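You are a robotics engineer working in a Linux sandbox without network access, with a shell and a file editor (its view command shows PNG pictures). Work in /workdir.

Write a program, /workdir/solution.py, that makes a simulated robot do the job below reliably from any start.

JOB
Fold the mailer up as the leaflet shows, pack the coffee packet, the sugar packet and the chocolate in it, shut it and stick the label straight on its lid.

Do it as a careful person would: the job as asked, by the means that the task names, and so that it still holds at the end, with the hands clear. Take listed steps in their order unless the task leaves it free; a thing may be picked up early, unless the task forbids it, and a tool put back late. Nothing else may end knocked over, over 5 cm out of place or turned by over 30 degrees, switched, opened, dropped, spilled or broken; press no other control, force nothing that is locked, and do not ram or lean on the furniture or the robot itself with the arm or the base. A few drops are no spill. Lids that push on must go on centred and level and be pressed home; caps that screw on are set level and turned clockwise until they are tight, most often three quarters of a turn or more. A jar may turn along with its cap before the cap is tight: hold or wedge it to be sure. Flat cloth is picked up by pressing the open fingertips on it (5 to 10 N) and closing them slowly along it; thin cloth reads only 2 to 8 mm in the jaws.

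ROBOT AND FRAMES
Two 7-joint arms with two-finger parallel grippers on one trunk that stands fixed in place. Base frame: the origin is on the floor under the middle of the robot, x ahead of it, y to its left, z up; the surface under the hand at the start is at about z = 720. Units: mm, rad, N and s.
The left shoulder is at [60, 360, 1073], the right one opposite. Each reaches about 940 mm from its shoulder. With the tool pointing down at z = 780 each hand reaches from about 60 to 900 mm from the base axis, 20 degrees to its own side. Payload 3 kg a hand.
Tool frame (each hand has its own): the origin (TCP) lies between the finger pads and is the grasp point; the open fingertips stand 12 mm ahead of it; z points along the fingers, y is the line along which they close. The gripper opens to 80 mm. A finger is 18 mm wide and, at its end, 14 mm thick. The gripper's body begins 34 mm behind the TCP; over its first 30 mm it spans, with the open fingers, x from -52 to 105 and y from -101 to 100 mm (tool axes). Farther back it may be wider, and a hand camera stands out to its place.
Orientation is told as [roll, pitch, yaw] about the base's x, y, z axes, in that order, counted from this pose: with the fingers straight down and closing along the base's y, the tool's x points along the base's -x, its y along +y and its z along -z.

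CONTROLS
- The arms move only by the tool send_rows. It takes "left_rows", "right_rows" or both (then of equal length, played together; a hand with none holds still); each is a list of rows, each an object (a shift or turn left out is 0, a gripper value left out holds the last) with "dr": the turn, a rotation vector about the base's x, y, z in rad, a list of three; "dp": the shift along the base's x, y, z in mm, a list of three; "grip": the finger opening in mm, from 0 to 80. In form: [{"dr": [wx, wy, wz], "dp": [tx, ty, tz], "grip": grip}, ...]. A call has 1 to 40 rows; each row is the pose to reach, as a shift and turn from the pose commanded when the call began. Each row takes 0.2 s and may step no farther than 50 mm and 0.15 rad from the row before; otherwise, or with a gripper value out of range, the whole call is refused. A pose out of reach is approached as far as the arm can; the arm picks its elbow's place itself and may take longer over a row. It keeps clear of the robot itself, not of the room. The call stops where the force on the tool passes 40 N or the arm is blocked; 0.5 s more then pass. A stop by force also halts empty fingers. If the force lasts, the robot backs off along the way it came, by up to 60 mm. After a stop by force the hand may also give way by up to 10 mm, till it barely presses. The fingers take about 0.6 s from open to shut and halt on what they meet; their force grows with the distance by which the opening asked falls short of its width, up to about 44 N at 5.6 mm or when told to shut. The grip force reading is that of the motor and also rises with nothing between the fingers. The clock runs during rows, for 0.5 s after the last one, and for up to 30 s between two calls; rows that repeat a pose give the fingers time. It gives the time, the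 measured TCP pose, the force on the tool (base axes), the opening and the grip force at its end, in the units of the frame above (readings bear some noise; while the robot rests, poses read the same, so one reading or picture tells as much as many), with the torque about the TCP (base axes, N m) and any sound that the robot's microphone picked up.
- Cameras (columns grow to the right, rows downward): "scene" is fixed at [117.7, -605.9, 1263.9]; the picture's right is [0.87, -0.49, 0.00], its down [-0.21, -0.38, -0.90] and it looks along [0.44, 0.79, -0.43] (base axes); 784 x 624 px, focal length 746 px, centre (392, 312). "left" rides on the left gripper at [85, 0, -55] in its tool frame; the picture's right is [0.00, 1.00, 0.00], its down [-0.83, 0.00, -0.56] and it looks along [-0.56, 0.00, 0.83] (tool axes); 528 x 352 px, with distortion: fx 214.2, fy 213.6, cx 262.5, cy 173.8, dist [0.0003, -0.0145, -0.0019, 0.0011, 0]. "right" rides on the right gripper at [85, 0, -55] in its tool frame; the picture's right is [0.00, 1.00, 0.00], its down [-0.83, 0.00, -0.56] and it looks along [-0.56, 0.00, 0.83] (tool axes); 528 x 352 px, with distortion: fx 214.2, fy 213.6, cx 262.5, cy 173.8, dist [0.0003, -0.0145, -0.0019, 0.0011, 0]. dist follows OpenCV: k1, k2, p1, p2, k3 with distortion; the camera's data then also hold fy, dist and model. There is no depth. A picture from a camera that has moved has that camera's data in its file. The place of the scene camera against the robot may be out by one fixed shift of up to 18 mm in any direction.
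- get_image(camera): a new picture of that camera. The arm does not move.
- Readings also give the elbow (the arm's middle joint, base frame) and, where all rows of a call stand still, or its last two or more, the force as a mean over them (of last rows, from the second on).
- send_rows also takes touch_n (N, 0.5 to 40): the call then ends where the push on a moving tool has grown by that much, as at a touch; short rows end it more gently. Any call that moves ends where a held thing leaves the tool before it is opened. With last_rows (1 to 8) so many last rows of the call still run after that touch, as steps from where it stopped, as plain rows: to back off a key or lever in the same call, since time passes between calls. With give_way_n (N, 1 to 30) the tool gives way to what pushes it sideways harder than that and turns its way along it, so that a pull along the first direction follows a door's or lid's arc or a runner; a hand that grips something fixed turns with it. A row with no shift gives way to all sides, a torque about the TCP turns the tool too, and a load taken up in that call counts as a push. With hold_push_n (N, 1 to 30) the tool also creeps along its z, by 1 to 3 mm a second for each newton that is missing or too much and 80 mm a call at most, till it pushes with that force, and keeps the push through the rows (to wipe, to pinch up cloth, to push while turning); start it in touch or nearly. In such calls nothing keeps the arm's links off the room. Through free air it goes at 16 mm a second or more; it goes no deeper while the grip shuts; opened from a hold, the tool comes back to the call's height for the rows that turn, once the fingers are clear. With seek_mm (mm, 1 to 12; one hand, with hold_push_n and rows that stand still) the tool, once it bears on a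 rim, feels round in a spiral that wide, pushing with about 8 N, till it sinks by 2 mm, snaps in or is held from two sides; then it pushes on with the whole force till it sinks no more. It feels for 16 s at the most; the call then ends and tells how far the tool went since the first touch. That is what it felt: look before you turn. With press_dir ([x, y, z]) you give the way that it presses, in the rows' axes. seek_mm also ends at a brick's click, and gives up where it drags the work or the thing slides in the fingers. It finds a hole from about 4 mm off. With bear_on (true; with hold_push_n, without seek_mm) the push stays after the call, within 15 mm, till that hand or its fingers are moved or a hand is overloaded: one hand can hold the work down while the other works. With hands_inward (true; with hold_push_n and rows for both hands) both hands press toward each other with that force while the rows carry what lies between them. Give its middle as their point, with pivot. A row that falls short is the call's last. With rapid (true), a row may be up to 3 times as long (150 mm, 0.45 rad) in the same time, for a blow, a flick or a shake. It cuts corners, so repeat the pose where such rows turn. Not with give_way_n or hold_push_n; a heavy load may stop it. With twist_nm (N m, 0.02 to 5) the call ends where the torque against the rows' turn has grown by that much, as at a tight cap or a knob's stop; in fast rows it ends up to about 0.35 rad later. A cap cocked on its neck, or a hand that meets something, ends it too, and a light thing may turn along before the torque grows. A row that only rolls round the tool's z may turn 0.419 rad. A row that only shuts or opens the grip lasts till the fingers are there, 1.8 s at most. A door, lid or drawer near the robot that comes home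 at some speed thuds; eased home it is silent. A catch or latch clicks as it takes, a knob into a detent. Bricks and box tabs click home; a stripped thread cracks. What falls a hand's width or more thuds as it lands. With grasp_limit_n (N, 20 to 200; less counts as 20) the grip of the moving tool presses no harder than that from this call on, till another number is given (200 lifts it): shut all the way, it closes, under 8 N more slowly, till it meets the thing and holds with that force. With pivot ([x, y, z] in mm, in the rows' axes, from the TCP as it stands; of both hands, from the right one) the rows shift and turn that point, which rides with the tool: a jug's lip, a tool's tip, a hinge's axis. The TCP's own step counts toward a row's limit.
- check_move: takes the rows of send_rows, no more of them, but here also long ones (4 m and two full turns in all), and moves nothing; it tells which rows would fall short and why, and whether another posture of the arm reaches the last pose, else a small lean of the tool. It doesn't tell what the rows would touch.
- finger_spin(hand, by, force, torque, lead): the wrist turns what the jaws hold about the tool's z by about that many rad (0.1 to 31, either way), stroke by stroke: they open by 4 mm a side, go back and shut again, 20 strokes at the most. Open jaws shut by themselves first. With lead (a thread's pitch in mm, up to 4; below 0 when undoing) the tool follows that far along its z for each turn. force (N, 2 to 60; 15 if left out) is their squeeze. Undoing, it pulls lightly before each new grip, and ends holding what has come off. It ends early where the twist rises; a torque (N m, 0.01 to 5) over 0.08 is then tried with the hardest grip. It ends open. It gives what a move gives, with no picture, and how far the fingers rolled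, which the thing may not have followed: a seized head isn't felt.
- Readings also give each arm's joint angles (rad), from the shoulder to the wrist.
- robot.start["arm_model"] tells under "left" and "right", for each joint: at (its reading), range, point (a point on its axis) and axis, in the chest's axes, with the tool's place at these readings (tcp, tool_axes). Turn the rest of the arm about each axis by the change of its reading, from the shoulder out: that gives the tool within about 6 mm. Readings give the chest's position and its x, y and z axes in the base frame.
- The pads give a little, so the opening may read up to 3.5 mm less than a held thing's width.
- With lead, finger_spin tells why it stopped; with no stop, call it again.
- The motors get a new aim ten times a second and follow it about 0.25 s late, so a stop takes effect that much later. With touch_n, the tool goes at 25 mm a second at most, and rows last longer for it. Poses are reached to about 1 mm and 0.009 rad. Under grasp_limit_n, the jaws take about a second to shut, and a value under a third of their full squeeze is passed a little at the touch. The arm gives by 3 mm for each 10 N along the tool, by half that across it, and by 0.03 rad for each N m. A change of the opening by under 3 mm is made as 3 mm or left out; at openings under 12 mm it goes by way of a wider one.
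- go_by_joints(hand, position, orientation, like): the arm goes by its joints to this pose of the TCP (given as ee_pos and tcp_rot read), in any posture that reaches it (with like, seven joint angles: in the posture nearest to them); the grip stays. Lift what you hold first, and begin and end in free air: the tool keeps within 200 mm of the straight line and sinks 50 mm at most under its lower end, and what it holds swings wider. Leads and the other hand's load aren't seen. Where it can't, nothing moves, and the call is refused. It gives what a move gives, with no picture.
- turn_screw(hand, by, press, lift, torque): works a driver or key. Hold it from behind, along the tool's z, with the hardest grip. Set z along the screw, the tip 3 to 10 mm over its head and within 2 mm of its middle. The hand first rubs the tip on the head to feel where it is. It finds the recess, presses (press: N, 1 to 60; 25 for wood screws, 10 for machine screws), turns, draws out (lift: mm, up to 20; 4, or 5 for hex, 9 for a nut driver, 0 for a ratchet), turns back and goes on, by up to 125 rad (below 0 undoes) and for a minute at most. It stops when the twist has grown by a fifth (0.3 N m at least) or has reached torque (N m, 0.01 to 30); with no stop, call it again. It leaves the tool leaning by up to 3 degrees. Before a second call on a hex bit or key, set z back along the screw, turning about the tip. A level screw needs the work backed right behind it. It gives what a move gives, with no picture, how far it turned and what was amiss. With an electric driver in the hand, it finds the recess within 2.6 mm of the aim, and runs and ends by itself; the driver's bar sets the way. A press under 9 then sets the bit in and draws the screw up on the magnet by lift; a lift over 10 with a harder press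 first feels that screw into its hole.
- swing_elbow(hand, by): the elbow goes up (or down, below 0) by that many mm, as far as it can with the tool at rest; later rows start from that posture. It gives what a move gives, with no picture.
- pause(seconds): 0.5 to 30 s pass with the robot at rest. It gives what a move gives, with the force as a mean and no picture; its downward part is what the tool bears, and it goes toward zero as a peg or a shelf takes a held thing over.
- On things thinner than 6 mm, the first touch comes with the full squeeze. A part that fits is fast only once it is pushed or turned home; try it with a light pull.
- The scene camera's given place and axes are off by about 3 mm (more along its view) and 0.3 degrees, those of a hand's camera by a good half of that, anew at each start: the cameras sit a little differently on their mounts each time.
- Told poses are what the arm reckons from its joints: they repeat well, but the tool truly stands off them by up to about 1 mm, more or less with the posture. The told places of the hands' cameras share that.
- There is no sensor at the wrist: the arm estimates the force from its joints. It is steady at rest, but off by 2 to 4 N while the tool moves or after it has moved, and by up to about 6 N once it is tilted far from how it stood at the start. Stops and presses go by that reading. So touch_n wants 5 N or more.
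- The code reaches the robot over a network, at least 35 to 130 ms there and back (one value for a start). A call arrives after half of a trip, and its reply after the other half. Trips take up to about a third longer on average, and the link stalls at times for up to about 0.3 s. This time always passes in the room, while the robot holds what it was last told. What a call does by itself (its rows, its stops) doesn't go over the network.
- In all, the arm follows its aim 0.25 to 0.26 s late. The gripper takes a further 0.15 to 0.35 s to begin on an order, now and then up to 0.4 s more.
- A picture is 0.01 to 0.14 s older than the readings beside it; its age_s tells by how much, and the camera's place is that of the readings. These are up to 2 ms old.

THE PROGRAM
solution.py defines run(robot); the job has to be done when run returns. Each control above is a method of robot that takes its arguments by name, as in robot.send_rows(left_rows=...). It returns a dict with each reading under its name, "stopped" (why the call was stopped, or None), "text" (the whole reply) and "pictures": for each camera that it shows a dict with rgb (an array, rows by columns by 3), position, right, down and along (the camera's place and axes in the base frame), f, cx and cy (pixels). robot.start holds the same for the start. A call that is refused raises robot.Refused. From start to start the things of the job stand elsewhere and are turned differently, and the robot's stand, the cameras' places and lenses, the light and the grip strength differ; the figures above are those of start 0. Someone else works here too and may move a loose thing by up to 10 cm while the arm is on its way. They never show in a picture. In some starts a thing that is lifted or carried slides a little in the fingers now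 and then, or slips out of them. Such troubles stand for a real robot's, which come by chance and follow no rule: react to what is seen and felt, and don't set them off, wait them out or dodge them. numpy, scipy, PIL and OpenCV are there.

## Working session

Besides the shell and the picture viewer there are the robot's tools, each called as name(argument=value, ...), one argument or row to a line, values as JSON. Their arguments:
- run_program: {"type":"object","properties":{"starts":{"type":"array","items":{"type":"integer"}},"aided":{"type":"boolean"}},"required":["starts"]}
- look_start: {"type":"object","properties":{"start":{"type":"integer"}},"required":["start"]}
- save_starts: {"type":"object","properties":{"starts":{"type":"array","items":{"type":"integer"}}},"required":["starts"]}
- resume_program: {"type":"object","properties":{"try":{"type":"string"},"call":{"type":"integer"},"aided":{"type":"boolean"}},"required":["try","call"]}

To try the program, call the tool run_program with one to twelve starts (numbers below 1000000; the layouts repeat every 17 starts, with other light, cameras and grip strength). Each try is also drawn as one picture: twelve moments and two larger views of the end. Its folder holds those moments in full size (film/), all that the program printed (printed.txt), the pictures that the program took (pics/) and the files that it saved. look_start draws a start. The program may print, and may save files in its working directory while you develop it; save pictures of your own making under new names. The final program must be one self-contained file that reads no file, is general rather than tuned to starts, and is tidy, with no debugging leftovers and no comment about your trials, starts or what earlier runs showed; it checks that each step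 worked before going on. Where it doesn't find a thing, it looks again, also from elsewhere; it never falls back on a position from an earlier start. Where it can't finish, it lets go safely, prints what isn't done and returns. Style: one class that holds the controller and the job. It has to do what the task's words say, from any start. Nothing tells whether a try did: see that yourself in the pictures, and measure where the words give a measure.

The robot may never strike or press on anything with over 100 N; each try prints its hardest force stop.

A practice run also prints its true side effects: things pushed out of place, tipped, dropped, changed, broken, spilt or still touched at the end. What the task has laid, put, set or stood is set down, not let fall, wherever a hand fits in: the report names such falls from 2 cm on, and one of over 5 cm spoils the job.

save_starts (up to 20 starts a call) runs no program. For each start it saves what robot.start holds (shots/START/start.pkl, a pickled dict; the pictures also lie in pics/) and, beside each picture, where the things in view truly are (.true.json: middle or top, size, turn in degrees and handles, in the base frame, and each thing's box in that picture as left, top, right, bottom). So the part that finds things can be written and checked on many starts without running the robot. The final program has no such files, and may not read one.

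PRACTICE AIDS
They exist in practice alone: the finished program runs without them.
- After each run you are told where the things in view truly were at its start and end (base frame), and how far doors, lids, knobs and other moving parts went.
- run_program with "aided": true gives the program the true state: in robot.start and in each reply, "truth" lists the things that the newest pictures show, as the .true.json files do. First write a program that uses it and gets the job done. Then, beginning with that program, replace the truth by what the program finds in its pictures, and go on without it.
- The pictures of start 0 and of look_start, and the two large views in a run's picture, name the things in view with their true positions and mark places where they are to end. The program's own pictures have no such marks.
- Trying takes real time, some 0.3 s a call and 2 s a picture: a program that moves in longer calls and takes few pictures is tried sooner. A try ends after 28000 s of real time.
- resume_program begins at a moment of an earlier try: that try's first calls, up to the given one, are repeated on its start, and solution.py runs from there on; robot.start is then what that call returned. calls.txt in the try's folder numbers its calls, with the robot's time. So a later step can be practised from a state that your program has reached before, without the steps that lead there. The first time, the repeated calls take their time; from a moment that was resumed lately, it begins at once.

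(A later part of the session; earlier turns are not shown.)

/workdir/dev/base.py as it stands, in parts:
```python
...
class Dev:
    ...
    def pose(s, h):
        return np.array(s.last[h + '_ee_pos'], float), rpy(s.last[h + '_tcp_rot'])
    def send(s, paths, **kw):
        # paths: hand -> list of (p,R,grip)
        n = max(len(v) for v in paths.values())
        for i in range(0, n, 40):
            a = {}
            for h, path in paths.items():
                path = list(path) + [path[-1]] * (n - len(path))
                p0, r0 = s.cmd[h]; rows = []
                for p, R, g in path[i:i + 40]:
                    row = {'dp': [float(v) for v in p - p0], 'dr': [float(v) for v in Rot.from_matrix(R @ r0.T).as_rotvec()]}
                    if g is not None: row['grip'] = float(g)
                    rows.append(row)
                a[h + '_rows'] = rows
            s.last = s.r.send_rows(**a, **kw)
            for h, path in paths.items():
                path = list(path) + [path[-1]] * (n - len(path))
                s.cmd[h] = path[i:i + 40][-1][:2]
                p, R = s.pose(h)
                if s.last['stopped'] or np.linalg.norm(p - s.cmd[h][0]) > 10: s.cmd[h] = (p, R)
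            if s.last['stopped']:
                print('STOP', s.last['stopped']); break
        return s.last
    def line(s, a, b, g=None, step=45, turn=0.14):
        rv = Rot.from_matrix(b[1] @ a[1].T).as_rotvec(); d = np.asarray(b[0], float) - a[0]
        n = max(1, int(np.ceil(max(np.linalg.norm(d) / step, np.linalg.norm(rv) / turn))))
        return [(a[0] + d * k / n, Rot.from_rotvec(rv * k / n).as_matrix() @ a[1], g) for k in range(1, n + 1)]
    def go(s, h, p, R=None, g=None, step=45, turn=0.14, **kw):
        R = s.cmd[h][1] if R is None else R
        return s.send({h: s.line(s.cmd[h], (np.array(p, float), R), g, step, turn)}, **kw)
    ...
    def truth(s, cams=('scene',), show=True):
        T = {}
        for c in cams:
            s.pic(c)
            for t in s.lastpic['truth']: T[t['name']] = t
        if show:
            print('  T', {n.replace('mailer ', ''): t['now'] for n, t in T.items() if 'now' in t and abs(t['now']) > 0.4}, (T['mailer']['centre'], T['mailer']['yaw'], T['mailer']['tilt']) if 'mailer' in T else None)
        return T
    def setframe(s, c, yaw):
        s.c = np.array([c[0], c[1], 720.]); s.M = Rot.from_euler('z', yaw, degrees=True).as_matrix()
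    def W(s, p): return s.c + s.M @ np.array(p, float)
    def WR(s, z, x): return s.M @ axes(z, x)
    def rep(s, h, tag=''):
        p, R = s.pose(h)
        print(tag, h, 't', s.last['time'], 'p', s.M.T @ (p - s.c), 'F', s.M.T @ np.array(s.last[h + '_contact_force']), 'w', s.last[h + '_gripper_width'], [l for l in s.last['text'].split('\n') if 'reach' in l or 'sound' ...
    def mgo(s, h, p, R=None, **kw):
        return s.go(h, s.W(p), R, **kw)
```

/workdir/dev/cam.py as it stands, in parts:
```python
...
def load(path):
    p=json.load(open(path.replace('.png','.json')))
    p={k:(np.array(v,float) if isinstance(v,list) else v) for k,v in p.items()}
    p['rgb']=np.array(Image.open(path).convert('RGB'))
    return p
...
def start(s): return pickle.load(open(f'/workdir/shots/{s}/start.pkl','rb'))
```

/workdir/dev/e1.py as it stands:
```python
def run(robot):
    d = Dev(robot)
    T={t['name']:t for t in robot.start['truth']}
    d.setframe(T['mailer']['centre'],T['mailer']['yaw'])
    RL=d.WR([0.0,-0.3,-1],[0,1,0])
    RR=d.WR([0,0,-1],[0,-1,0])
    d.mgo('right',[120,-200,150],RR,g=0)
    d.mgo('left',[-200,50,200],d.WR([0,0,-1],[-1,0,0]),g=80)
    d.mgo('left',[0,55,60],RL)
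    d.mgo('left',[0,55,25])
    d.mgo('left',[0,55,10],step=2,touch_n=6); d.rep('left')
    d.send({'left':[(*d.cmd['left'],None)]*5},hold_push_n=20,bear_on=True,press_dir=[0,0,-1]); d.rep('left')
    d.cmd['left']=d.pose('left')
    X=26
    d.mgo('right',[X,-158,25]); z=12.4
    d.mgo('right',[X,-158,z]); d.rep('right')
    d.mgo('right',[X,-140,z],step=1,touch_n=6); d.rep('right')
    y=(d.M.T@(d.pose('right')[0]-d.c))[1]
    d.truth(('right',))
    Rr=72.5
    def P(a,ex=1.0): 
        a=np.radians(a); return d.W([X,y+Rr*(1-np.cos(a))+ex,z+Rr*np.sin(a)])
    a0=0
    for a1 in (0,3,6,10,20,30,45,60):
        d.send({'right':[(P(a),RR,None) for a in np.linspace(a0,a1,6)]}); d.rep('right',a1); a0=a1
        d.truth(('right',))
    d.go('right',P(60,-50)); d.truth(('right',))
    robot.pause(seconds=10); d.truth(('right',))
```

run_program(
  starts=[7],
  aided=true,
)

```text
start 7: the program ran to its end; ended at 43 s after 30 calls; force stops 0; side effects: parcel is still touched; picture: runs/007_start7/film.png
truly, at the start (base frame, mm): mailer middle [485.0, -36.0, 721.0], turned -91.0 degrees; coffee packet middle [521.0, 327.0, 738.0], turned -94.0 degrees; mailer inside top [489.0, -36.0, 723.0], turned -91.0 degrees; sugar packet middle [608.0, 315.0, 737.0], turned -99.0 degrees; chocolate middle [695.0, 304.0, 736.0], turned -95.0 degrees; label middle [667.0, -465.0, 795.0], turned -89.0 degrees; order board middle [615.0, 315.0, 735.0], turned -97.0 degrees; mailer right outer wall middle [482.0, -181.0, 721.0], turned to 0.0 degrees (shut 90.0, open 0.0); mailer left inner wall middle [490.0, 188.0, 721.0], turned to 0.0 degrees (shut 90.0, open 0.0); mailer right wall top middle [481.0, -221.0, 721.0], turned to 0.0 degrees (shut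 90.0, open 0.0); mailer right back ear middle [587.0, -175.0, 721.0], turned to 0.0 degrees (shut 90.0, open 0.0); mailer left wall top middle [490.0, 149.0, 721.0], turned to 0.0 degrees (shut 90.0, open 0.0); mailer right inner wall middle [480.0, -260.0, 721.0], turned to 0.0 degrees (shut 90.0, open 0.0); mailer right front ear middle [378.0, -170.0, 721.0], turned to -0.0 degrees (shut 90.0, open 0.0); mailer back wall middle [591.0, -38.0, 721.0], turned to -0.0 degrees (shut 90.0, open 0.0); mailer left outer wall middle [489.0, 109.0, 721.0], turned to 0.0 degrees (shut 90.0, open 0.0)
truly, at the end (base frame, mm): mailer middle [487.0, -37.0, 722.0], turned -91.0 degrees; coffee packet middle [521.0, 327.0, 738.0], turned -94.0 degrees; mailer inside top [491.0, -37.0, 723.0], turned -91.0 degrees; sugar packet middle [608.0, 315.0, 737.0], turned -99.0 degrees; chocolate middle [695.0, 304.0, 736.0], turned -95.0 degrees; label middle [667.0, -465.0, 795.0], turned -89.0 degrees; mailer back wall middle [592.0, -40.0, 721.0], turned to 0.0 degrees (shut 90.0, open 0.0); mailer front wall middle [382.0, -35.0, 722.0], turned to -0.0 degrees (shut 90.0, open 0.0); mailer right back ear middle [588.0, -176.0, 722.0], turned to 0.0 degrees (shut 90.0, open 0.0); mailer left back ear middle [594.0, 97.0, 722.0], turned to 0.0 degrees (shut 90.0, open 0.0); mailer right front ear middle [380.0, -171.0, 722.0], turned to -0.0 degrees (shut 90.0, open 0.0); mailer lid middle [696.0, -42.0, 721.0], turned to -0.0 degrees (shut 90.0, open 0.0); mailer right outer wall middle [484.0, -182.0, 722.0], turned to 0.0 degrees (shut 90.0, open 0.0); mailer left outer wall middle [490.0, 108.0, 722.0], turned to 0.0 degrees (shut 90.0, open 0.0); mailer left front ear middle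 [386.0, 101.0, 722.0], turned to -0.0 degrees (shut 90.0, open 0.0); mailer right wall top middle [483.0, -222.0, 722.0], turned to -0.0 degrees (shut 90.0, open 0.0)
truly, parts that move: mailer right outer wall turns from 90 (shut) to 0 (open) degrees: 0 at the start, 0 to 0 on the way, 0 at the end; mailer left inner wall turns from 90 (shut) to 0 (open) degrees: 0 at the start, 0 to 0 on the way, 0 at the end; mailer right wall top turns from 90 (shut) to 0 (open) degrees: 0 at the start, 0 to 0 on the way, -0 at the end; mailer right back ear turns from 90 (shut) to 0 (open) degrees: 0 at the start, 0 to 0 on the way, 0 at the end; mailer left wall top turns from 90 (shut) to 0 (open) degrees: 0 at the start, 0 to 0 on the way, -0 at the end; mailer right inner wall turns from 90 (shut) to 0 (open) degrees: 0 at the start, 0 to 0 on the way, 0 at the end; mailer right front ear turns from 90 (shut) to 0 (open) degrees: -0 at the start, -0 to -0 on the way, -0 at the end; mailer back wall turns from 90 (shut) to 0 (open) degrees: -0 at the start, -0 to -0 on the way, 0 at the end
STOP stopped in row 7 (left hand): the force on the tool changed by as much as was asked; the commanded pose now lies on the row's line, as far along as the tool got
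 left t 10.5 p [ 0.1 55.5 17.5] F [1.1 2.9 0.5] w 79.9 []
 left t 12.1 p [ 0.5 55.9 17.1] F [-4.1 -4.4 20.4] w 79.9 []
 right t 14.2 p [  26.9 -158.6   12.3] F [-0.4 -0.1  0.1] w 0.0 []
STOP stopped in row 8 (right hand): the force on the tool changed by as much as was asked; the commanded pose now lies on the row's line, as far along as the tool got
 right t 16.3 p [  26.1 -153.2   12.6] F [-1.7 -1.3  0.2] w 0.0 []
  T {} ([486.0, -37.0, 722.0], -91.0, 0)
0 right t 18.1 p [  26.1 -151.6   12.5] F [-1.9 -1.5  2. ] w 0.0 []
  T {} ([486.0, -37.0, 722.0], -91.0, 0)
3 right t 20.0 p [  26.4 -152.5   16.1] F [-1.  -1.7 -0.6] w 0.0 []
  T {} ([486.0, -37.0, 722.0], -91.0, 0)
6 right t 21.9 p [  26.3 -152.    19.8] F [ 1.6  0.9 -1.7] w 0.0 []
  T {} ([487.0, -37.0, 722.0], -91.0, 0)
10 right t 23.7 p [  26.4 -150.9   24.8] F [ 0.9  0.3 -2.2] w 0.0 []
  T {} ([487.0, -37.0, 722.0], -91.0, 0)
20 right t 25.5 p [  26.4 -147.5   36.6] F [ 1.3 -0.2 -1.6] w 0.0 []
  T {} ([487.0, -37.0, 722.0], -91.0, 0)
30 right t 27.3 p [  26.3 -142.2   48.6] F [ 0.3 -0.5 -1.8] w 0.0 []
  T {} ([487.0, -37.0, 722.0], -91.0, 0)
45 right t 29.1 p [  26.5 -131.    63.7] F [ 0.3 -1.5 -0.9] w 0.0 []
  T {} ([487.0, -37.0, 722.0], -91.0, 0)
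60 right t 30.9 p [  26.6 -116.    74.8] F [ 0.8 -2.   0.8] w 0.0 []
  T {} ([487.0, -37.0, 722.0], -91.0, 0)
  T {} ([487.0, -37.0, 722.0], -91.0, 0)
  T {} ([487.0, -37.0, 722.0], -91.0, 0)
```

```bash
cd /workdir; sed -i 's/z=12.4/z=13.1/' dev/e1.py; sed -i "s/for a1 in (0,3,6,10,20,30,45,60)/for a1 in (0,2,4,7,10,20,30,45,60)/" dev/e1.py; cat dev/base.py dev/e1.py > solution.py
```

```text
(no output)
```

run_program(
  starts=[7],
  aided=true,
)

```text
start 7: the program ran to its end; ended at 46 s after 32 calls; force stops 0; side effects: parcel is still touched; picture: runs/008_start7/film.png
truly, at the start (base frame, mm): mailer middle [485.0, -36.0, 721.0], turned -91.0 degrees; coffee packet middle [521.0, 327.0, 738.0], turned -94.0 degrees; mailer inside top [489.0, -36.0, 723.0], turned -91.0 degrees; sugar packet middle [608.0, 315.0, 737.0], turned -99.0 degrees; chocolate middle [695.0, 304.0, 736.0], turned -95.0 degrees; label middle [667.0, -465.0, 795.0], turned -89.0 degrees; order board middle [615.0, 315.0, 735.0], turned -97.0 degrees; mailer right outer wall middle [482.0, -181.0, 721.0], turned to 0.0 degrees (shut 90.0, open 0.0); mailer left inner wall middle [490.0, 188.0, 721.0], turned to 0.0 degrees (shut 90.0, open 0.0); mailer right wall top middle [481.0, -221.0, 721.0], turned to 0.0 degrees (shut 90.0, open 0.0); mailer right back ear middle [587.0, -175.0, 721.0], turned to 0.0 degrees (shut 90.0, open 0.0); mailer left wall top middle [490.0, 149.0, 721.0], turned to 0.0 degrees (shut 90.0, open 0.0); mailer right inner wall middle [480.0, -260.0, 721.0], turned to 0.0 degrees (shut 90.0, open 0.0); mailer right front ear middle [378.0, -170.0, 721.0], turned to -0.0 degrees (shut 90.0, open 0.0); mailer back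 wall middle [591.0, -38.0, 721.0], turned to -0.0 degrees (shut 90.0, open 0.0); mailer left outer wall middle [489.0, 109.0, 721.0], turned to 0.0 degrees (shut 90.0, open 0.0)
truly, at the end (base frame, mm): mailer middle [488.0, -37.0, 722.0], turned -91.0 degrees; coffee packet middle [521.0, 327.0, 738.0], turned -94.0 degrees; mailer inside top [492.0, -37.0, 723.0], turned -91.0 degrees; sugar packet middle [608.0, 315.0, 737.0], turned -99.0 degrees; chocolate middle [695.0, 304.0, 736.0], turned -95.0 degrees; label middle [667.0, -465.0, 795.0], turned -89.0 degrees; mailer back wall middle [594.0, -39.0, 721.0], turned to 0.0 degrees (shut 90.0, open 0.0); mailer front wall middle [383.0, -35.0, 722.0], turned to 1.2 degrees (shut 90.0, open 0.0); mailer right back ear middle [589.0, -176.0, 722.0], turned to 0.0 degrees (shut 90.0, open 0.0); mailer right front ear middle [381.0, -171.0, 722.0], turned to 0.0 degrees (shut 90.0, open 0.0); mailer left back ear middle [595.0, 97.0, 722.0], turned to 0.0 degrees (shut 90.0, open 0.0); mailer right outer wall middle [485.0, -182.0, 722.0], turned to 0.0 degrees (shut 90.0, open 0.0); mailer lid middle [698.0, -42.0, 721.0], turned to -0.0 degrees (shut 90.0, open 0.0); mailer left outer wall middle [491.0, 108.0, 722.0], turned to 0.0 degrees (shut 90.0, open 0.0); mailer left front ear middle [387.0, 101.0, 722.0], turned to 0.0 degrees (shut 90.0, open 0.0); mailer right wall top middle [484.0, -222.0, 722.0], turned to -0.0 degrees (shut 90.0, open 0.0)
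truly, parts that move: mailer right outer wall turns from 90 (shut) to 0 (open) degrees: 0 at the start, 0 to 0 on the way, 0 at the end; mailer left inner wall turns from 90 (shut) to 0 (open) degrees: 0 at the start, 0 to 0 on the way, 0 at the end; mailer right wall top turns from 90 (shut) to 0 (open) degrees: 0 at the start, 0 to 0 on the way, -0 at the end; mailer right back ear turns from 90 (shut) to 0 (open) degrees: 0 at the start, 0 to 0 on the way, 0 at the end; mailer left wall top turns from 90 (shut) to 0 (open) degrees: 0 at the start, 0 to 0 on the way, -0 at the end; mailer right inner wall turns from 90 (shut) to 0 (open) degrees: 0 at the start, 0 to 0 on the way, 0 at the end; mailer right front ear turns from 90 (shut) to 0 (open) degrees: -0 at the start, -0 to -0 on the way, 0 at the end; mailer back wall turns from 90 (shut) to 0 (open) degrees: -0 at the start, -0 to -0 on the way, 0 at the end
STOP stopped in row 7 (left hand): the force on the tool changed by as much as was asked; the commanded pose now lies on the row's line, as far along as the tool got
 left t 10.4 p [ 0.3 55.2 17.6] F [-0.1  2.6  0. ] w 79.9 []
 left t 12.0 p [ 1.3 55.8 17.1] F [-5.5 -4.4 19.5] w 79.9 []
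 right t 14.1 p [  26.9 -158.    13.7] F [-0.7 -0.2  0.1] w 0.0 []
STOP stopped in row 15 (right hand): the force on the tool changed by as much as was asked; the commanded pose now lies on the row's line, as far along as the tool got
 right t 17.6 p [  26.7 -148.4   14. ] F [ 0.3 -0.2  0.7] w 0.0 []
  T {} ([488.0, -37.0, 722.0], -91.0, 0)
0 right t 19.4 p [  26.5 -147.9   12.8] F [ 0.3 -1.9  0.8] w 0.0 []
  T {} ([488.0, -37.0, 722.0], -91.0, 0)
2 right t 21.2 p [  26.1 -147.9   14.8] F [ 0.4 -2.6 -0.6] w 0.0 []
  T {'front wall': 1.3} ([488.0, -37.0, 722.0], -91.0, 0)
4 right t 23.0 p [  25.9 -146.7   18.5] F [ 0.7 -0.6 -0.9] w 0.0 []
  T {'front wall': 1.2} ([488.0, -37.0, 722.0], -91.0, 0)
7 right t 24.9 p [  26.3 -147.    21.8] F [-0.6 -0.  -0.4] w 0.0 []
  T {'front wall': 1.2} ([488.0, -37.0, 722.0], -91.0, 0)
10 right t 26.7 p [  25.9 -146.3   25.3] F [-0.4 -0.7  0.5] w 0.0 []
  T {'front wall': 1.2} ([488.0, -37.0, 722.0], -91.0, 0)
20 right t 28.5 p [  25.9 -142.6   37.3] F [-0.5 -1.4 -1.3] w 0.0 []
  T {'front wall': 1.2} ([488.0, -37.0, 722.0], -91.0, 0)
30 right t 30.3 p [  26.4 -137.2   49.4] F [ 1.3 -1.1 -0.8] w 0.0 []
  T {'front wall': 1.2} ([488.0, -37.0, 722.0], -91.0, 0)
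45 right t 32.1 p [  25.8 -126.    63.9] F [-1.3  0.3  0.2] w 0.0 []
  T {'front wall': 1.2} ([488.0, -37.0, 722.0], -91.0, 0)
60 right t 33.9 p [  25.4 -110.9   75.8] F [-0.2 -1.1 -0.1] w 0.0 []
  T {'front wall': 1.2} ([488.0, -37.0, 722.0], -91.0, 0)
  T {'front wall': 1.2} ([488.0, -37.0, 722.0], -91.0, 0)
  T {'front wall': 1.2} ([488.0, -37.0, 722.0], -91.0, 0)
```

```bash
cd /workdir; cat > dev/e1.py <<'E'
def run(robot):
    d = Dev(robot)
    T={t['name']:t for t in robot.start['truth']}
    d.setframe(T['mailer']['centre'],T['mailer']['yaw'])
    RL=d.WR([0.0,-0.3,-1],[0,1,0])
    RR=d.WR([0,0.6,-1],[0,-1,0])
    d.mgo('right',[120,-200,150],RR,g=0)
    d.mgo('left',[-200,50,200],d.WR([0,0,-1],[-1,0,0]),g=80)
    d.mgo('left',[0,55,60],RL)
    d.mgo('left',[0,55,25])
    d.mgo('left',[0,55,10],step=2,touch_n=6); d.rep('left')
    p,R=d.cmd['left']
    d.send({'left':d.line((p,R),(p+d.M@[0,-45,0],R),step=5)},hold_push_n=6,press_dir=[0,0,-1]); d.rep('left')
    d.cmd['left']=d.pose('left')
    d.send({'left':[(*d.cmd['left'],None)]*5},hold_push_n=15,bear_on=True,press_dir=[0,0,-1]); d.rep('left')
    T=d.truth(('right',))
    d.setframe(T['mailer']['centre'],T['mailer']['yaw'])
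    X=40
    zt=RR[:,2]; xt=RR[:,0]
    def P(a,r=66):
        a=np.radians(a); return d.W([X,-69-r*np.cos(a)-1.5*np.sin(a),1.5+r*np.sin(a)-1.5*np.cos(a)])-(12*zt-8.8*xt)
    d.mgo('right',[X,-190,40]); d.mgo('right',[X,-190,-5]); d.go('right',P(-5),step=20); d.rep('right')
    a0=-5
    for a1,back in ((10,-5),(25,-5),(45,5),(70,25),(90,40),(110,60),(125,70)):
        d.send({'right':[(P(a),RR,None) for a in np.linspace(a0,a1,12)]+[(P(a1),RR,None)]*3}); d.rep('right',a1)
        d.truth(('right',))
        d.send({'right':[(P(a),RR,None) for a in np.linspace(a1,back,12)]+[(P(back),RR,None)]*3}); d.rep('right',back); a0=back
        d.truth(('right',))
    robot.pause(seconds=20); d.truth(('right',))
E
cat dev/base.py dev/e1.py > solution.py
```

```text
(no output)
```

run_program(
  starts=[7],
  aided=true,
)

```text
start 7: the program crashed; ended at 20 s after 12 calls; force stops 0; side effects: parcel is still touched; picture: runs/009_start7/film.png
truly, at the start (base frame, mm): mailer middle [485.0, -36.0, 721.0], turned -91.0 degrees; coffee packet middle [521.0, 327.0, 738.0], turned -94.0 degrees; mailer inside top [489.0, -36.0, 723.0], turned -91.0 degrees; sugar packet middle [608.0, 315.0, 737.0], turned -99.0 degrees; chocolate middle [695.0, 304.0, 736.0], turned -95.0 degrees; label middle [667.0, -465.0, 795.0], turned -89.0 degrees; order board middle [615.0, 315.0, 735.0], turned -97.0 degrees; mailer right outer wall middle [482.0, -181.0, 721.0], turned to 0.0 degrees (shut 90.0, open 0.0); mailer left inner wall middle [490.0, 188.0, 721.0], turned to 0.0 degrees (shut 90.0, open 0.0); mailer right wall top middle [481.0, -221.0, 721.0], turned to 0.0 degrees (shut 90.0, open 0.0); mailer right back ear middle [587.0, -175.0, 721.0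], turned to 0.0 degrees (shut 90.0, open 0.0); mailer left wall top middle [490.0, 149.0, 721.0], turned to 0.0 degrees (shut 90.0, open 0.0); mailer right inner wall middle [480.0, -260.0, 721.0], turned to 0.0 degrees (shut 90.0, open 0.0); mailer right front ear middle [378.0, -170.0, 721.0], turned to -0.0 degrees (shut 90.0, open 0.0); mailer back wall middle [591.0, -38.0, 721.0], turned to -0.0 degrees (shut 90.0, open 0.0); mailer left outer wall middle [489.0, 109.0, 721.0], turned to 0.0 degrees (shut 90.0, open 0.0)
truly, at the end (base frame, mm): mailer middle [463.0, -37.0, 721.0], turned -91.0 degrees; coffee packet middle [521.0, 327.0, 738.0], turned -94.0 degrees; mailer inside top [467.0, -37.0, 723.0], turned -91.0 degrees; sugar packet middle [608.0, 315.0, 737.0], turned -99.0 degrees; chocolate middle [695.0, 304.0, 736.0], turned -95.0 degrees; label middle [667.0, -465.0, 795.0], turned -89.0 degrees; mailer back wall middle [569.0, -39.0, 721.0], turned to 0.0 degrees (shut 90.0, open 0.0); mailer front wall middle [358.0, -35.0, 722.0], turned to 0.0 degrees (shut 90.0, open 0.0); mailer right front ear middle [356.0, -171.0, 722.0], turned to 0.0 degrees (shut 90.0, open 0.0); mailer left outer wall middle [466.0, 108.0, 721.0], turned to 0.0 degrees (shut 90.0, open 0.0); mailer right outer wall middle [460.0, -182.0, 721.0], turned to 0.0 degrees (shut 90.0, open 0.0); mailer left back ear middle [570.0, 98.0, 722.0], turned to 0.0 degrees (shut 90.0, open 0.0); mailer right back ear middle [565.0, -175.0, 722.0], turned to 0.0 degrees (shut 90.0, open 0.0); mailer lid middle [672.0, -41.0, 721.0], turned to -0.0 degrees (shut 90.0, open 0.0); mailer left wall top middle [466.0, 148.0, 721.0], turned to 0.0 degrees (shut 90.0, open 0.0);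 mailer right wall top middle [459.0, -222.0, 721.0], turned to 0.0 degrees (shut 90.0, open 0.0)
truly, parts that move: mailer right outer wall turns from 90 (shut) to 0 (open) degrees: 0 at the start, 0 to 0 on the way, 0 at the end; mailer left inner wall turns from 90 (shut) to 0 (open) degrees: 0 at the start, 0 to 0 on the way, 0 at the end; mailer right wall top turns from 90 (shut) to 0 (open) degrees: 0 at the start, 0 to 0 on the way, 0 at the end; mailer right back ear turns from 90 (shut) to 0 (open) degrees: 0 at the start, 0 to 0 on the way, 0 at the end; mailer left wall top turns from 90 (shut) to 0 (open) degrees: 0 at the start, 0 to 0 on the way, 0 at the end; mailer right inner wall turns from 90 (shut) to 0 (open) degrees: 0 at the start, 0 to 0 on the way, 0 at the end; mailer right front ear turns from 90 (shut) to 0 (open) degrees: -0 at the start, -0 to -0 on the way, 0 at the end; mailer back wall turns from 90 (shut) to 0 (open) degrees: -0 at the start, -0 to -0 on the way, 0 at the end
STOP stopped in row 7 (left hand): the force on the tool changed by as much as was asked; the commanded pose now lies on the row's line, as far along as the tool got
 left t 12.9 p [ 0.8 55.2 17.6] F [-0.7  0.8 -0.3] w 79.9 []
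 left t 15.5 p [ 0.1 11.8 17.1] F [-0.2  4.6  8.3] w 79.9 []
 left t 17.0 p [ 0.2 11.5 16.9] F [-3.4  0.6 14.5] w 79.9 []
  T {} ([463.0, -37.0, 721.0], -91.0, 0)
 right t 20.1 p [  40.3 -189.4   29. ] F [-1.5  0.7 -0.2] w 0.0 ["right hand out of reach, approached as far as the arm can: row 1 (row 1: the arm would meet the robot's body; short by 16.0 mm and 0.0 rad)"]
Traceback (most recent call last):
  File "solution.py", line 96, in run
    d.send({'right':[(P(a),RR,None) for a in np.linspace(a0,a1,12)]+[(P(a1),RR,None)]*3}); d.rep('right',a1)
    ~~~~~~^^^^^^^^^^^^^^^^^^^^^^^^^^^^^^^^^^^^^^^^^^^^^^^^^^^^^^^^^^^^^^^^^^^^^^^^^^^^^^^
  File "solution.py", line 30, in send
    s.last = s.r.send_rows(**a, **kw)
             ~~~~~~~~~~~~~^^^^^^^^^^^
Refused: row 1 steps farther than a row can; nothing moved
```

```bash
cd /workdir; python3 - <<'E'
s=open('dev/e1.py').read()
s=s.replace("RR=d.WR([0,0.6,-1],[0,-1,0])","RR=d.WR([0,0.35,-1],[0,-1,0])").replace("X=40","X=60").replace("[0,-45,0]","[0,-30,0]").replace("d.mgo('right',[X,-190,40]); d.mgo('right',[X,-190,-5]); d.go('right',P(-5),step=20)","d.mgo('right',[X,-170,40]); d.mgo('right',[X,-170,0]); d.go('right',P(-8),step=10)").replace("a0=-5","a0=-8").replace("r=66","r=67")
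open('dev/e1.py','w').write(s)
s=open('dev/base.py').read()
s=s.replace("""        n = max(len(v) for v in paths.values())
""","""        if len(paths) == 1:
            (h, path), = paths.items()
            paths = {h: s.line(s.cmd[h], path[0][:2], path[0][2])[:-1] + list(path)}
        n = max(len(v) for v in paths.values())
""")
open('dev/base.py','w').write(s)
E
cat dev/base.py dev/e1.py > solution.py
```

```text
(no output)
```

run_program(
  starts=[7],
  aided=true,
)

```text
start 7: the program ran to its end; ended at 70 s after 41 calls; force stops 0; side effects: parcel is still touched; picture: runs/010_start7/film.png
truly, at the start (base frame, mm): mailer middle [485.0, -36.0, 721.0], turned -91.0 degrees; coffee packet middle [521.0, 327.0, 738.0], turned -94.0 degrees; mailer inside top [489.0, -36.0, 723.0], turned -91.0 degrees; sugar packet middle [608.0, 315.0, 737.0], turned -99.0 degrees; chocolate middle [695.0, 304.0, 736.0], turned -95.0 degrees; label middle [667.0, -465.0, 795.0], turned -89.0 degrees; order board middle [615.0, 315.0, 735.0], turned -97.0 degrees; mailer right outer wall middle [482.0, -181.0, 721.0], turned to 0.0 degrees (shut 90.0, open 0.0); mailer left inner wall middle [490.0, 188.0, 721.0], turned to 0.0 degrees (shut 90.0, open 0.0); mailer right wall top middle [481.0, -221.0, 721.0], turned to 0.0 degrees (shut 90.0, open 0.0); mailer right back ear middle [587.0, -175.0, 721.0], turned to 0.0 degrees (shut 90.0, open 0.0); mailer left wall top middle [490.0, 149.0, 721.0], turned to 0.0 degrees (shut 90.0, open 0.0); mailer right inner wall middle [480.0, -260.0, 721.0], turned to 0.0 degrees (shut 90.0, open 0.0); mailer right front ear middle [378.0, -170.0, 721.0], turned to -0.0 degrees (shut 90.0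, open 0.0); mailer back wall middle [591.0, -38.0, 721.0], turned to -0.0 degrees (shut 90.0, open 0.0); mailer left outer wall middle [489.0, 109.0, 721.0], turned to 0.0 degrees (shut 90.0, open 0.0)
truly, at the end (base frame, mm): mailer middle [472.0, -37.0, 721.0], turned -91.0 degrees; coffee packet middle [521.0, 327.0, 738.0], turned -94.0 degrees; mailer inside top [476.0, -37.0, 723.0], turned -91.0 degrees; sugar packet middle [608.0, 315.0, 737.0], turned -99.0 degrees; chocolate middle [695.0, 304.0, 736.0], turned -95.0 degrees; label middle [667.0, -465.0, 795.0], turned -89.0 degrees; mailer back wall middle [578.0, -39.0, 721.0], turned to 0.0 degrees (shut 90.0, open 0.0); mailer front wall middle [367.0, -36.0, 722.0], turned to 0.0 degrees (shut 90.0, open 0.0); mailer right front ear middle [366.0, -172.0, 722.0], turned to 0.0 degrees (shut 90.0, open 0.0); mailer left outer wall middle [474.0, 108.0, 721.0], turned to 0.0 degrees (shut 90.0, open 0.0); mailer left back ear middle [578.0, 98.0, 722.0], turned to 0.0 degrees (shut 90.0, open 0.0); mailer right outer wall middle [470.0, -182.0, 721.0], turned to 0.0 degrees (shut 90.0, open 0.0); mailer right back ear middle [575.0, -175.0, 722.0], turned to 0.0 degrees (shut 90.0, open 0.0); mailer lid middle [682.0, -40.0, 721.0], turned to -0.0 degrees (shut 90.0, open 0.0); mailer right wall top middle [470.0, -222.0, 722.0], turned to -0.0 degrees (shut 90.0, open 0.0); mailer left wall top middle [475.0, 148.0, 722.0], turned to 0.0 degrees (shut 90.0, open 0.0)
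truly, parts that move: mailer right outer wall turns from 90 (shut) to 0 (open) degrees: 0 at the start, 0 to 0 on the way, 0 at the end; mailer left inner wall turns from 90 (shut) to 0 (open) degrees: 0 at the start, 0 to 0 on the way, 0 at the end; mailer right wall top turns from 90 (shut) to 0 (open) degrees: 0 at the start, 0 to 0 on the way, -0 at the end; mailer right back ear turns from 90 (shut) to 0 (open) degrees: 0 at the start, 0 to 0 on the way, 0 at the end; mailer left wall top turns from 90 (shut) to 0 (open) degrees: 0 at the start, 0 to 0 on the way, 0 at the end; mailer right inner wall turns from 90 (shut) to 0 (open) degrees: 0 at the start, 0 to 0 on the way, -0 at the end; mailer right front ear turns from 90 (shut) to 0 (open) degrees: -0 at the start, -0 to -0 on the way, 0 at the end; mailer back wall turns from 90 (shut) to 0 (open) degrees: -0 at the start, -0 to -0 on the way, 0 at the end
hed as far as the arm can: row 1 (row 1: joint 7 at its end (1 is at the shoulder); short by 43.0 mm and 0.0 rad)']
  T {} ([472.0, -37.0, 721.0], -91.0, 0)
-5 right t 18.6 p [ 100.7 -181.1  117.5] F [ 0.3 -0.7  1.1] w 0.0 ['right hand out of reach, approached as far as the arm can: row 1 (row 1: joint 7 at its end (1 is at the shoulder); short by 36.0 mm and 0.0 rad)']
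  T {} ([472.0, -37.0, 721.0], -91.0, 0)
25 right t 19.4 p [ 100.4 -180.   117.2] F [-0.5  0.8  0.2] w 0.0 ['right hand out of reach, approached as far as the arm can: row 1 (row 1: joint 7 at its end (1 is at the shoulder); short by 41.0 mm and 0.0 rad)']
  T {} ([472.0, -37.0, 721.0], -91.0, 0)
-5 right t 20.2 p [  99.8 -179.4  116.2] F [-0.1 -0.1 -0.4] w 0.0 ['right hand out of reach, approached as far as the arm can: row 1 (row 1: joint 7 at its end (1 is at the shoulder); short by 31.0 mm and 0.0 rad)']
  T {} ([472.0, -37.0, 721.0], -91.0, 0)
45 right t 21.1 p [  99.7 -179.8  115. ] F [0.8 0.2 0.1] w 0.0 ['right hand out of reach, approached as far as the arm can: row 1 (row 1: joint 7 at its end (1 is at the shoulder); short by 41.0 mm and 0.0 rad)']
  T {} ([472.0, -37.0, 721.0], -91.0, 0)
5 right t 21.9 p [  94.  -173.1  109.8] F [-0.1 -0.6 -1. ] w 0.0 ['right hand out of reach, approached as far as the arm can: row 1 (row 1: joint 7 at its end (1 is at the shoulder); short by 34.0 mm and 0.017 rad)']
  T {} ([472.0, -37.0, 721.0], -91.0, 0)
70 right t 22.9 p [  93.  -172.1  108.8] F [ 1.  -0.5 -0.5] w 0.0 ['right hand out of reach, approached as far as the arm can: row 1 (row 1: joint 7 at its end (1 is at the shoulder); short by 33.0 mm and 0.017 rad)']
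  T {} ([472.0, -37.0, 721.0], -91.0, 0)
25 right t 27.9 p [  59.6 -142.7   36.2] F [ 0.6 -0.5 -0.7] w 0.0 []
  T {} ([472.0, -37.0, 721.0], -91.0, 0)
90 right t 31.5 p [ 60.  -82.3  76.4] F [ 1.4 -2.2  0.9] w 0.0 []
  T {} ([472.0, -37.0, 721.0], -91.0, 0)
40 right t 35.1 p [  60.1 -132.9   52.2] F [-0.1 -0.6 -1. ] w 0.0 []
  T {} ([472.0, -37.0, 721.0], -91.0, 0)
110 right t 38.7 p [ 60.2 -59.4  73.1] F [0.8 0.5 0. ] w 0.0 []
  T {} ([472.0, -37.0, 721.0], -91.0, 0)
60 right t 42.3 p [  60.2 -116.    67.3] F [-0.9  1.2  0.9] w 0.0 []
  T {} ([472.0, -37.0, 721.0], -91.0, 0)
125 right t 45.9 p [ 60.3 -44.4  65.3] F [-0.4 -0.5 -0.6] w 0.0 []
  T {} ([472.0, -37.0, 721.0], -91.0, 0)
70 right t 49.5 p [  60.1 -105.2   72.3] F [ 1.   0.5 -0.3] w 0.0 []
  T {} ([472.0, -37.0, 721.0], -91.0, 0)
  T {} ([472.0, -37.0, 721.0], -91.0, 0)
```

```bash
cd /workdir; cat > dev/kin.py <<'E'
import numpy as np, pickle
from scipy.spatial.transform import Rotation as Rot
AM=pickle.load(open('/workdir/shots/0/start.pkl','rb'))['arm_model']
CH=np.array([0,0,1073.])
R0=np.diag([-1.,1,-1])
def unit(v): v=np.asarray(v,float); return v/np.linalg.norm(v)
def rpy(r): return Rot.from_euler('xyz',r).as_matrix()@R0
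def axes(z,x):
    z=unit(z);x=np.asarray(x,float);x=unit(x-z*(x@z));return np.c_[x,np.cross(z,x),z]
def rod(a,t):
    K=np.array([[0,-a[2],a[1]],[a[2],0,-a[0]],[-a[1],a[0],0]]);return np.eye(3)+np.sin(t)*K+(1-np.cos(t))*K@K
class Arm:
    def __init__(s,h):
        m=AM[h];s.h=h;s.at=np.array(m['at']);s.rng=np.array(m['range']);s.P=np.array(m['point'])+CH;s.A=np.array([unit(a) for a in m['axis']])
        s.tcp=np.array(m['tcp'])+CH;s.R=Rot.from_matrix(np.array(m['tool_axes']).T).as_matrix()
    def fk(s,q):
        R=np.eye(3);t=np.zeros(3);P=[];A=[]
        for i in range(7):
            p=R@s.P[i]+t;a=R@s.A[i];P.append(p);A.append(a)
            Q=rod(a,q[i]-s.at[i]);R=Q@R;t=Q@(t-p)+p
        return R@s.tcp+t,R@s.R,np.array(P),np.array(A)
    def jac(s,q):
        p,R,P,A=s.fk(q);return p,R,np.r_[np.cross(A,p-P).T/300,A.T]
    def ik(s,p,R,q,qref=None,it=60):
        q=np.array(q,float)
        for k in range(it):
            pp,RR,J=s.jac(q);e=np.r_[(p-pp)/300,Rot.from_matrix(R@RR.T).as_rotvec()]
            Ji=J.T@np.linalg.inv(J@J.T+1e-4*np.eye(6));dq=Ji@e
            if qref is not None: dq+=(np.eye(7)-np.linalg.pinv(J)@J)@(0.3*(qref-q))
            n=np.abs(dq).max()
            q=np.clip(q+dq*min(1,0.3/max(n,1e-9)),s.rng[:,0],s.rng[:,1])
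            if n<1e-4:break
        pp,RR,_,_=s.fk(q)
        return q,np.linalg.norm(p-pp),np.linalg.norm(Rot.from_matrix(R@RR.T).as_rotvec())
ARM={h:Arm(h) for h in ('left','right')}
E
python3 - <<'E'
import sys; sys.path.insert(0,'dev')
from kin import *
np.set_printoptions(suppress=True,precision=2,linewidth=200)
for s in range(0,17,2):
    d=pickle.load(open(f'shots/{s}/start.pkl','rb'))
    for h in ARM:
        q=d[h+'_joint angles'];p,R,P,A=ARM[h].fk(q)
        print(s,h,np.array(q),p-d[h+'_ee_pos'],np.array(d['arm_model'][h]['point'][0]))
E
cat > dev/e1.py <<'E'
def run(robot):
    d = Dev(robot)
    M=Rot.from_euler('z',-90,degrees=True).as_matrix()
    log=[]
    def go(h,p,R):
        r=d.go(h,p,R,g=0); log.append((h,np.array(p),R,r[h+'_joint angles'],r[h+'_ee_pos'],r[h+'_tcp_rot']))
        print(h,p,np.array(r[h+'_tcp_rot']),r[h+'_joint angles'],[l[60:] for l in r['text'].split('\n') if 'reach' in l])
    d.go('left',[450,500,1000])
    for p in ([450,-100,900],[330,-100,900],[330,0,900],[600,0,900]):
        for yaw in (0,1.57,3.1,4.2,3.1,1.57):
            if p[0]==330 and yaw==0: continue
            go('right',p,rpy([0,0,yaw]))
    p=[400,-100,900]
    for z in ([0.7,0,-1],[0,0.7,-1],[-0.7,0,-1],[0,-0.7,-1],[0,1,-0.3],[1,1,-0.3],[1,0,-0.3]):
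        go('right',p,rpy([0,0,1.57]))
        a=np.cross([0,0,-1],unit(z)); go('right',p,Rot.from_rotvec(unit(a)*np.arccos(-unit(z)[2])).as_matrix()@rpy([0,0,1.57]))
    pickle.dump(log,open('log.pkl','wb'))
    print(robot.check_move(right_rows=[{'dp':[0,0,-500]}]))
E
cat dev/base.py dev/e1.py > solution.py
```

```text
0 left [-0.1  -0.46  0.02  2.58  0.01  1.02 -0.09] [0.13 0.05 0.44] [ 60. 360.   0.]
0 right [ 0.74 -0.04  0.12  2.14  0.01  1.04  0.85] [ 0.18  0.11 -0.19] [  60. -360.    0.]
2 left [-0.21 -0.33  0.05  2.46  0.02  1.   -0.17] [-0.16  0.25  0.09] [ 60. 360.   0.]
2 right [ 0.57  0.35  0.07  1.86 -0.03  0.93  0.65] [ 0.58 -0.72 -0.05] [  60. -360.    0.]
4 left [ 0.17 -0.34  0.13  2.48  0.05  1.    0.27] [0.4  0.02 0.27] [ 60. 360.   0.]
4 right [ 0.11  0.19  0.11  1.85 -0.02  1.1   0.23] [ 0.62 -0.66  0.93] [  60. -360.    0.]
6 left [ 0.08 -0.2   0.05  2.55  0.01  0.79  0.12] [-0.34 -0.47 -0.38] [ 60. 360.   0.]
6 right [ 0.31  0.08  0.08  2.11 -0.01  0.95  0.39] [ 0.34 -0.45 -0.11] [  60. -360.    0.]
8 left [ 0.1   0.07 -0.02  2.13  0.    0.94  0.08] [ 0.39  0.04 -0.1 ] [ 60. 360.   0.]
8 right [ 0.29  0.04  0.08  2.12 -0.    0.98  0.37] [ 0.17 -0.1   0.55] [  60. -360.    0.]
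10 left [-0.18 -0.14  0.01  2.4   0.    0.88 -0.17] [-0.1   0.37 -0.27] [ 60. 360.   0.]
10 right [0.41 0.   0.13 2.18 0.   0.95 0.54] [ 0.48 -0.5   0.25] [  60. -360.    0.]
12 left [-0.13 -0.55  0.05  2.8   0.03  0.89 -0.1 ] [-0.03  0.18  0.  ] [ 60. 360.   0.]
12 right [ 0.6   0.25  0.08  1.98 -0.02  0.92  0.69] [-0.34  0.43 -0.33] [  60. -360.    0.]
14 left [-0.18 -0.14  0.05  2.25  0.01  1.03 -0.14] [-0.12  0.27 -0.38] [ 60. 360.   0.]
14 right [ 0.44  0.01  0.13  2.2  -0.    0.93  0.57] [ 0.27 -0.03 -0.1 ] [  60. -360.    0.]
16 left [-0.1  -0.63  0.04  2.82  0.03  0.95 -0.09] [-0.07  0.28  0.24] [ 60. 360.   0.]
16 right [ 0.5   0.13  0.09  2.13 -0.02  0.89  0.6 ] [-0.1   0.18  0.24] [  60. -360.    0.]
```

run_program(
  starts=[7],
)

```text
start 7: the program ran to its end; ended at 84 s after 38 calls; force stops 0; side effects: none; picture: runs/011_start7/film.png
truly, at the start (base frame, mm): mailer middle [485.0, -36.0, 721.0], turned -91.0 degrees; coffee packet middle [521.0, 327.0, 738.0], turned -94.0 degrees; mailer inside top [489.0, -36.0, 723.0], turned -91.0 degrees; sugar packet middle [608.0, 315.0, 737.0], turned -99.0 degrees; chocolate middle [695.0, 304.0, 736.0], turned -95.0 degrees; label middle [667.0, -465.0, 795.0], turned -89.0 degrees; order board middle [615.0, 315.0, 735.0], turned -97.0 degrees; mailer right outer wall middle [482.0, -181.0, 721.0], turned to 0.0 degrees (shut 90.0, open 0.0); mailer left inner wall middle [490.0, 188.0, 721.0], turned to 0.0 degrees (shut 90.0, open 0.0); mailer right wall top middle [481.0, -221.0, 721.0], turned to 0.0 degrees (shut 90.0, open 0.0); mailer right back ear middle [587.0, -175.0, 721.0], turned to 0.0 degrees (shut 90.0, open 0.0); mailer left wall top middle [490.0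, 149.0, 721.0], turned to 0.0 degrees (shut 90.0, open 0.0); mailer right inner wall middle [480.0, -260.0, 721.0], turned to 0.0 degrees (shut 90.0, open 0.0); mailer right front ear middle [378.0, -170.0, 721.0], turned to -0.0 degrees (shut 90.0, open 0.0); mailer back wall middle [591.0, -38.0, 721.0], turned to -0.0 degrees (shut 90.0, open 0.0); mailer left outer wall middle [489.0, 109.0, 721.0], turned to 0.0 degrees (shut 90.0, open 0.0)
truly, at the end (base frame, mm): mailer middle [485.0, -36.0, 721.0], turned -91.0 degrees; coffee packet middle [521.0, 327.0, 738.0], turned -94.0 degrees; mailer inside top [489.0, -36.0, 723.0], turned -91.0 degrees; sugar packet middle [608.0, 315.0, 737.0], turned -99.0 degrees; chocolate middle [695.0, 304.0, 736.0], turned -95.0 degrees; label middle [667.0, -465.0, 795.0], turned -89.0 degrees; mailer front wall middle [380.0, -34.0, 721.0], turned to 0.0 degrees (shut 90.0, open 0.0); mailer right front ear middle [378.0, -170.0, 721.0], turned to -0.0 degrees (shut 90.0, open 0.0); mailer right outer wall middle [482.0, -181.0, 721.0], turned to 0.0 degrees (shut 90.0, open 0.0); mailer right wall top middle [481.0, -221.0, 721.0], turned to 0.0 degrees (shut 90.0, open 0.0); mailer right inner wall middle [480.0, -260.0, 721.0], turned to 0.0 degrees (shut 90.0, open 0.0); mailer back wall middle [591.0, -38.0, 721.0], turned to -0.0 degrees (shut 90.0, open 0.0); mailer right back ear middle [587.0, -175.0, 721.0], turned to 0.0 degrees (shut 90.0, open 0.0); mailer left front ear middle [384.0, 103.0, 721.0], turned to -0.0 degrees (shut 90.0, open 0.0); mailer left outer wall middle [489.0, 109.0, 721.0], turned to 0.0 degrees (shut 90.0, open 0.0); mailer left wall top middle [490.0, 149.0, 721.0], turned to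 0.0 degrees (shut 90.0, open 0.0)
truly, parts that move: mailer right outer wall turns from 90 (shut) to 0 (open) degrees: 0 at the start, 0 to 0 on the way, 0 at the end; mailer left inner wall turns from 90 (shut) to 0 (open) degrees: 0 at the start, 0 to 0 on the way, 0 at the end; mailer right wall top turns from 90 (shut) to 0 (open) degrees: 0 at the start, 0 to 0 on the way, 0 at the end; mailer right back ear turns from 90 (shut) to 0 (open) degrees: 0 at the start, 0 to 0 on the way, 0 at the end; mailer left wall top turns from 90 (shut) to 0 (open) degrees: 0 at the start, 0 to 0 on the way, 0 at the end; mailer right inner wall turns from 90 (shut) to 0 (open) degrees: 0 at the start, 0 to 0 on the way, 0 at the end; mailer right front ear turns from 90 (shut) to 0 (open) degrees: -0 at the start, -0 to -0 on the way, -0 at the end; mailer back wall turns from 90 (shut) to 0 (open) degrees: -0 at the start, -0 to -0 on the way, -0 at the end
66] []
right [330, 0, 900] [0.  0.  3.1] [0.482, 0.017, 0.445, 2.562, -0.017, 0.564, -2.157] []
right [330, 0, 900] [0.  0.  1.6] [0.497, 0.016, 0.428, 2.564, -0.012, 0.562, -0.632] []
right [600, 0, 900] [ 0. -0. -0.] [0.503, 0.504, 0.093, 1.824, -0.063, 0.812, 0.63] []
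right [600, 0, 900] [-0.  -0.   1.6] [0.257, 0.534, 0.367, 1.819, -0.248, 0.831, -0.827] []
right [600, 0, 900] [-0.   0.   3.1] [0.044, 0.597, 0.609, 1.808, -0.431, 0.869, -2.25] []
right [600, 0, 900] [ 0.   0.  -2.1] [-0.106, 0.677, 0.792, 1.796, -0.599, 0.925, -3.25] []
right [600, 0, 900] [-0.  -0.   3.1] [0.042, 0.6, 0.609, 1.806, -0.431, 0.873, -2.246] []
right [600, 0, 900] [ 0.  -0.   1.6] [0.272, 0.531, 0.347, 1.819, -0.227, 0.829, -0.838] []
right [400, -100, 900] [-0.  -0.   1.6] [0.197, -0.045, 0.461, 2.639, 0.04, 0.539, -0.946] []
right [400, -100, 900] [-0.6  0.   1.6] [-0.094, -0.082, 0.714, 2.7, -1.585, 0.297, 0.574] []
right [400, -100, 900] [0.  0.  1.6] [0.192, -0.044, 0.466, 2.634, 0.035, 0.552, -0.944] []
right [400, -100, 900] [-0.  -0.6  1.6] [0.293, -0.059, 0.307, 2.69, 1.344, 0.522, -2.18] []
right [400, -100, 900] [-0.   0.   1.6] [0.209, -0.045, 0.449, 2.635, 0.033, 0.546, -0.942] []
right [400, -100, 900] [0.6 0.  1.6] [0.148, 0.23, 0.387, 2.251, 0.234, 1.218, -1.162] []
right [400, -100, 900] [-0.   0.   1.6] [0.22, -0.045, 0.438, 2.634, 0.031, 0.546, -0.935] []
right [400, -100, 900] [-0.   0.6  1.6] [0.326, 0.197, 0.489, 2.309, -0.531, 1.196, -0.403] []
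right [400, -100, 900] [-0.  -0.   1.6] [0.208, -0.047, 0.449, 2.639, 0.038, 0.543, -0.949] []
right [400, -100, 900] [-0.  -1.3  1.6] [0.147, 0.124, 0.122, 2.69, 1.728, 1.192, -2.808] []
right [400, -100, 900] [0.  0.  1.6] [0.23, -0.042, 0.426, 2.634, 0.031, 0.546, -0.935] []
right [400, -100, 900] [-0.9 -0.7  1.9] [-0.688, -0.525, 1.511, 2.855, 2.859, 0.84, -3.248] ['ow 9 (row 9: joint 5 at its end (1 is at the shoulder); short by 1.0 mm and 0.122 rad)']
right [400, -100, 900] [0.2 0.2 1.6] [-1.028, -0.555, 1.698, 2.409, 0.595, 1.044, -1.356] []
right [400, -100, 900] [-1.1  0.1  1.4] [-0.585, -1.241, 2.037, 2.772, 1.045, -0.002, -0.805] []
{'stopped': None, 'text': "right hand would fall short: row 1 (row 1: the arm would meet the robot's body; short by 264.0 mm and 0.0 rad; another posture of the arm reaches the last pose)", 'right hand would fall short': "row 1 (row 1: the arm would meet the robot's body; short by 264.0 mm and 0.0 rad; another posture of the arm reaches the last pose)", 'pictures': {}}
```

```bash
cd /workdir; cp runs/011_start7/log.pkl dev/log1.pkl; cat >> dev/base.py <<'E'
    def go2(s, L, Rr, step=45, turn=0.14, hold=0, **kw):
        tg = {'left': L, 'right': Rr}; n = 1
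        for h in tg:
            t = tg[h]; tg[h] = (s.W(t[0]), s.cmd[h][1] if len(t) < 2 or t[1] is None else t[1], t[2] if len(t) > 2 else None)
            n = max(n, len(s.line(s.cmd[h], tg[h][:2], None, step, turn)))
        paths = {}
        for h in tg:
            a = s.cmd[h]; b = tg[h]; rv = Rot.from_matrix(b[1] @ a[1].T).as_rotvec()
            paths[h] = [(a[0] + (b[0] - a[0]) * k / n, Rot.from_rotvec(rv * k / n).as_matrix() @ a[1], b[2]) for k in list(range(1, n + 1)) + [n] * hold]
        return s.send(paths, **kw)
    def loc(s, h): return s.M.T @ (s.pose(h)[0] - s.c)
E
cat > dev/e1.py <<'E'
def run(robot):
    d = Dev(robot)
    T={t['name']:t for t in robot.start['truth']}
    d.setframe(T['mailer']['centre'],T['mailer']['yaw'])
    RL=d.WR([0,0,-1],[-1,0,0]);RR=d.WR([0,0,-1],[1,0,0])
    d.go2(([-275,0,150],RL,0),([275,0,150],RR,0))
    d.go2(([-275,0,22],),([275,0,22],))
    z={}
    for h,sg in (('left',-1),('right',1)):
        d.mgo(h,[sg*275,0,8],step=1,touch_n=5); d.rep(h); z[h]=d.loc(h)[2]+0.3
    x=259+8.8
    def both(dx,dz,**kw):
        d.go2(([-x+dx,0,z['left']+dz],),([x-dx,0,z['right']+dz],),**kw); d.rep('left',(dx,dz));d.rep('right',(dx,dz))
    both(-2,0,hold=2)
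    both(0,0,hold=2,step=1)
    both(1,0,hold=2,step=1)
    both(2,0,hold=2,step=1)
    for dz in (3,6,10,15,25,40):
        both(2+dz*dz/2/100,dz,step=1,hold=2); d.truth(('scene',))
    both(-20,40); d.truth(('scene','left'))
E
cat dev/base.py dev/e1.py > solution.py
```

```text
(no output)
```

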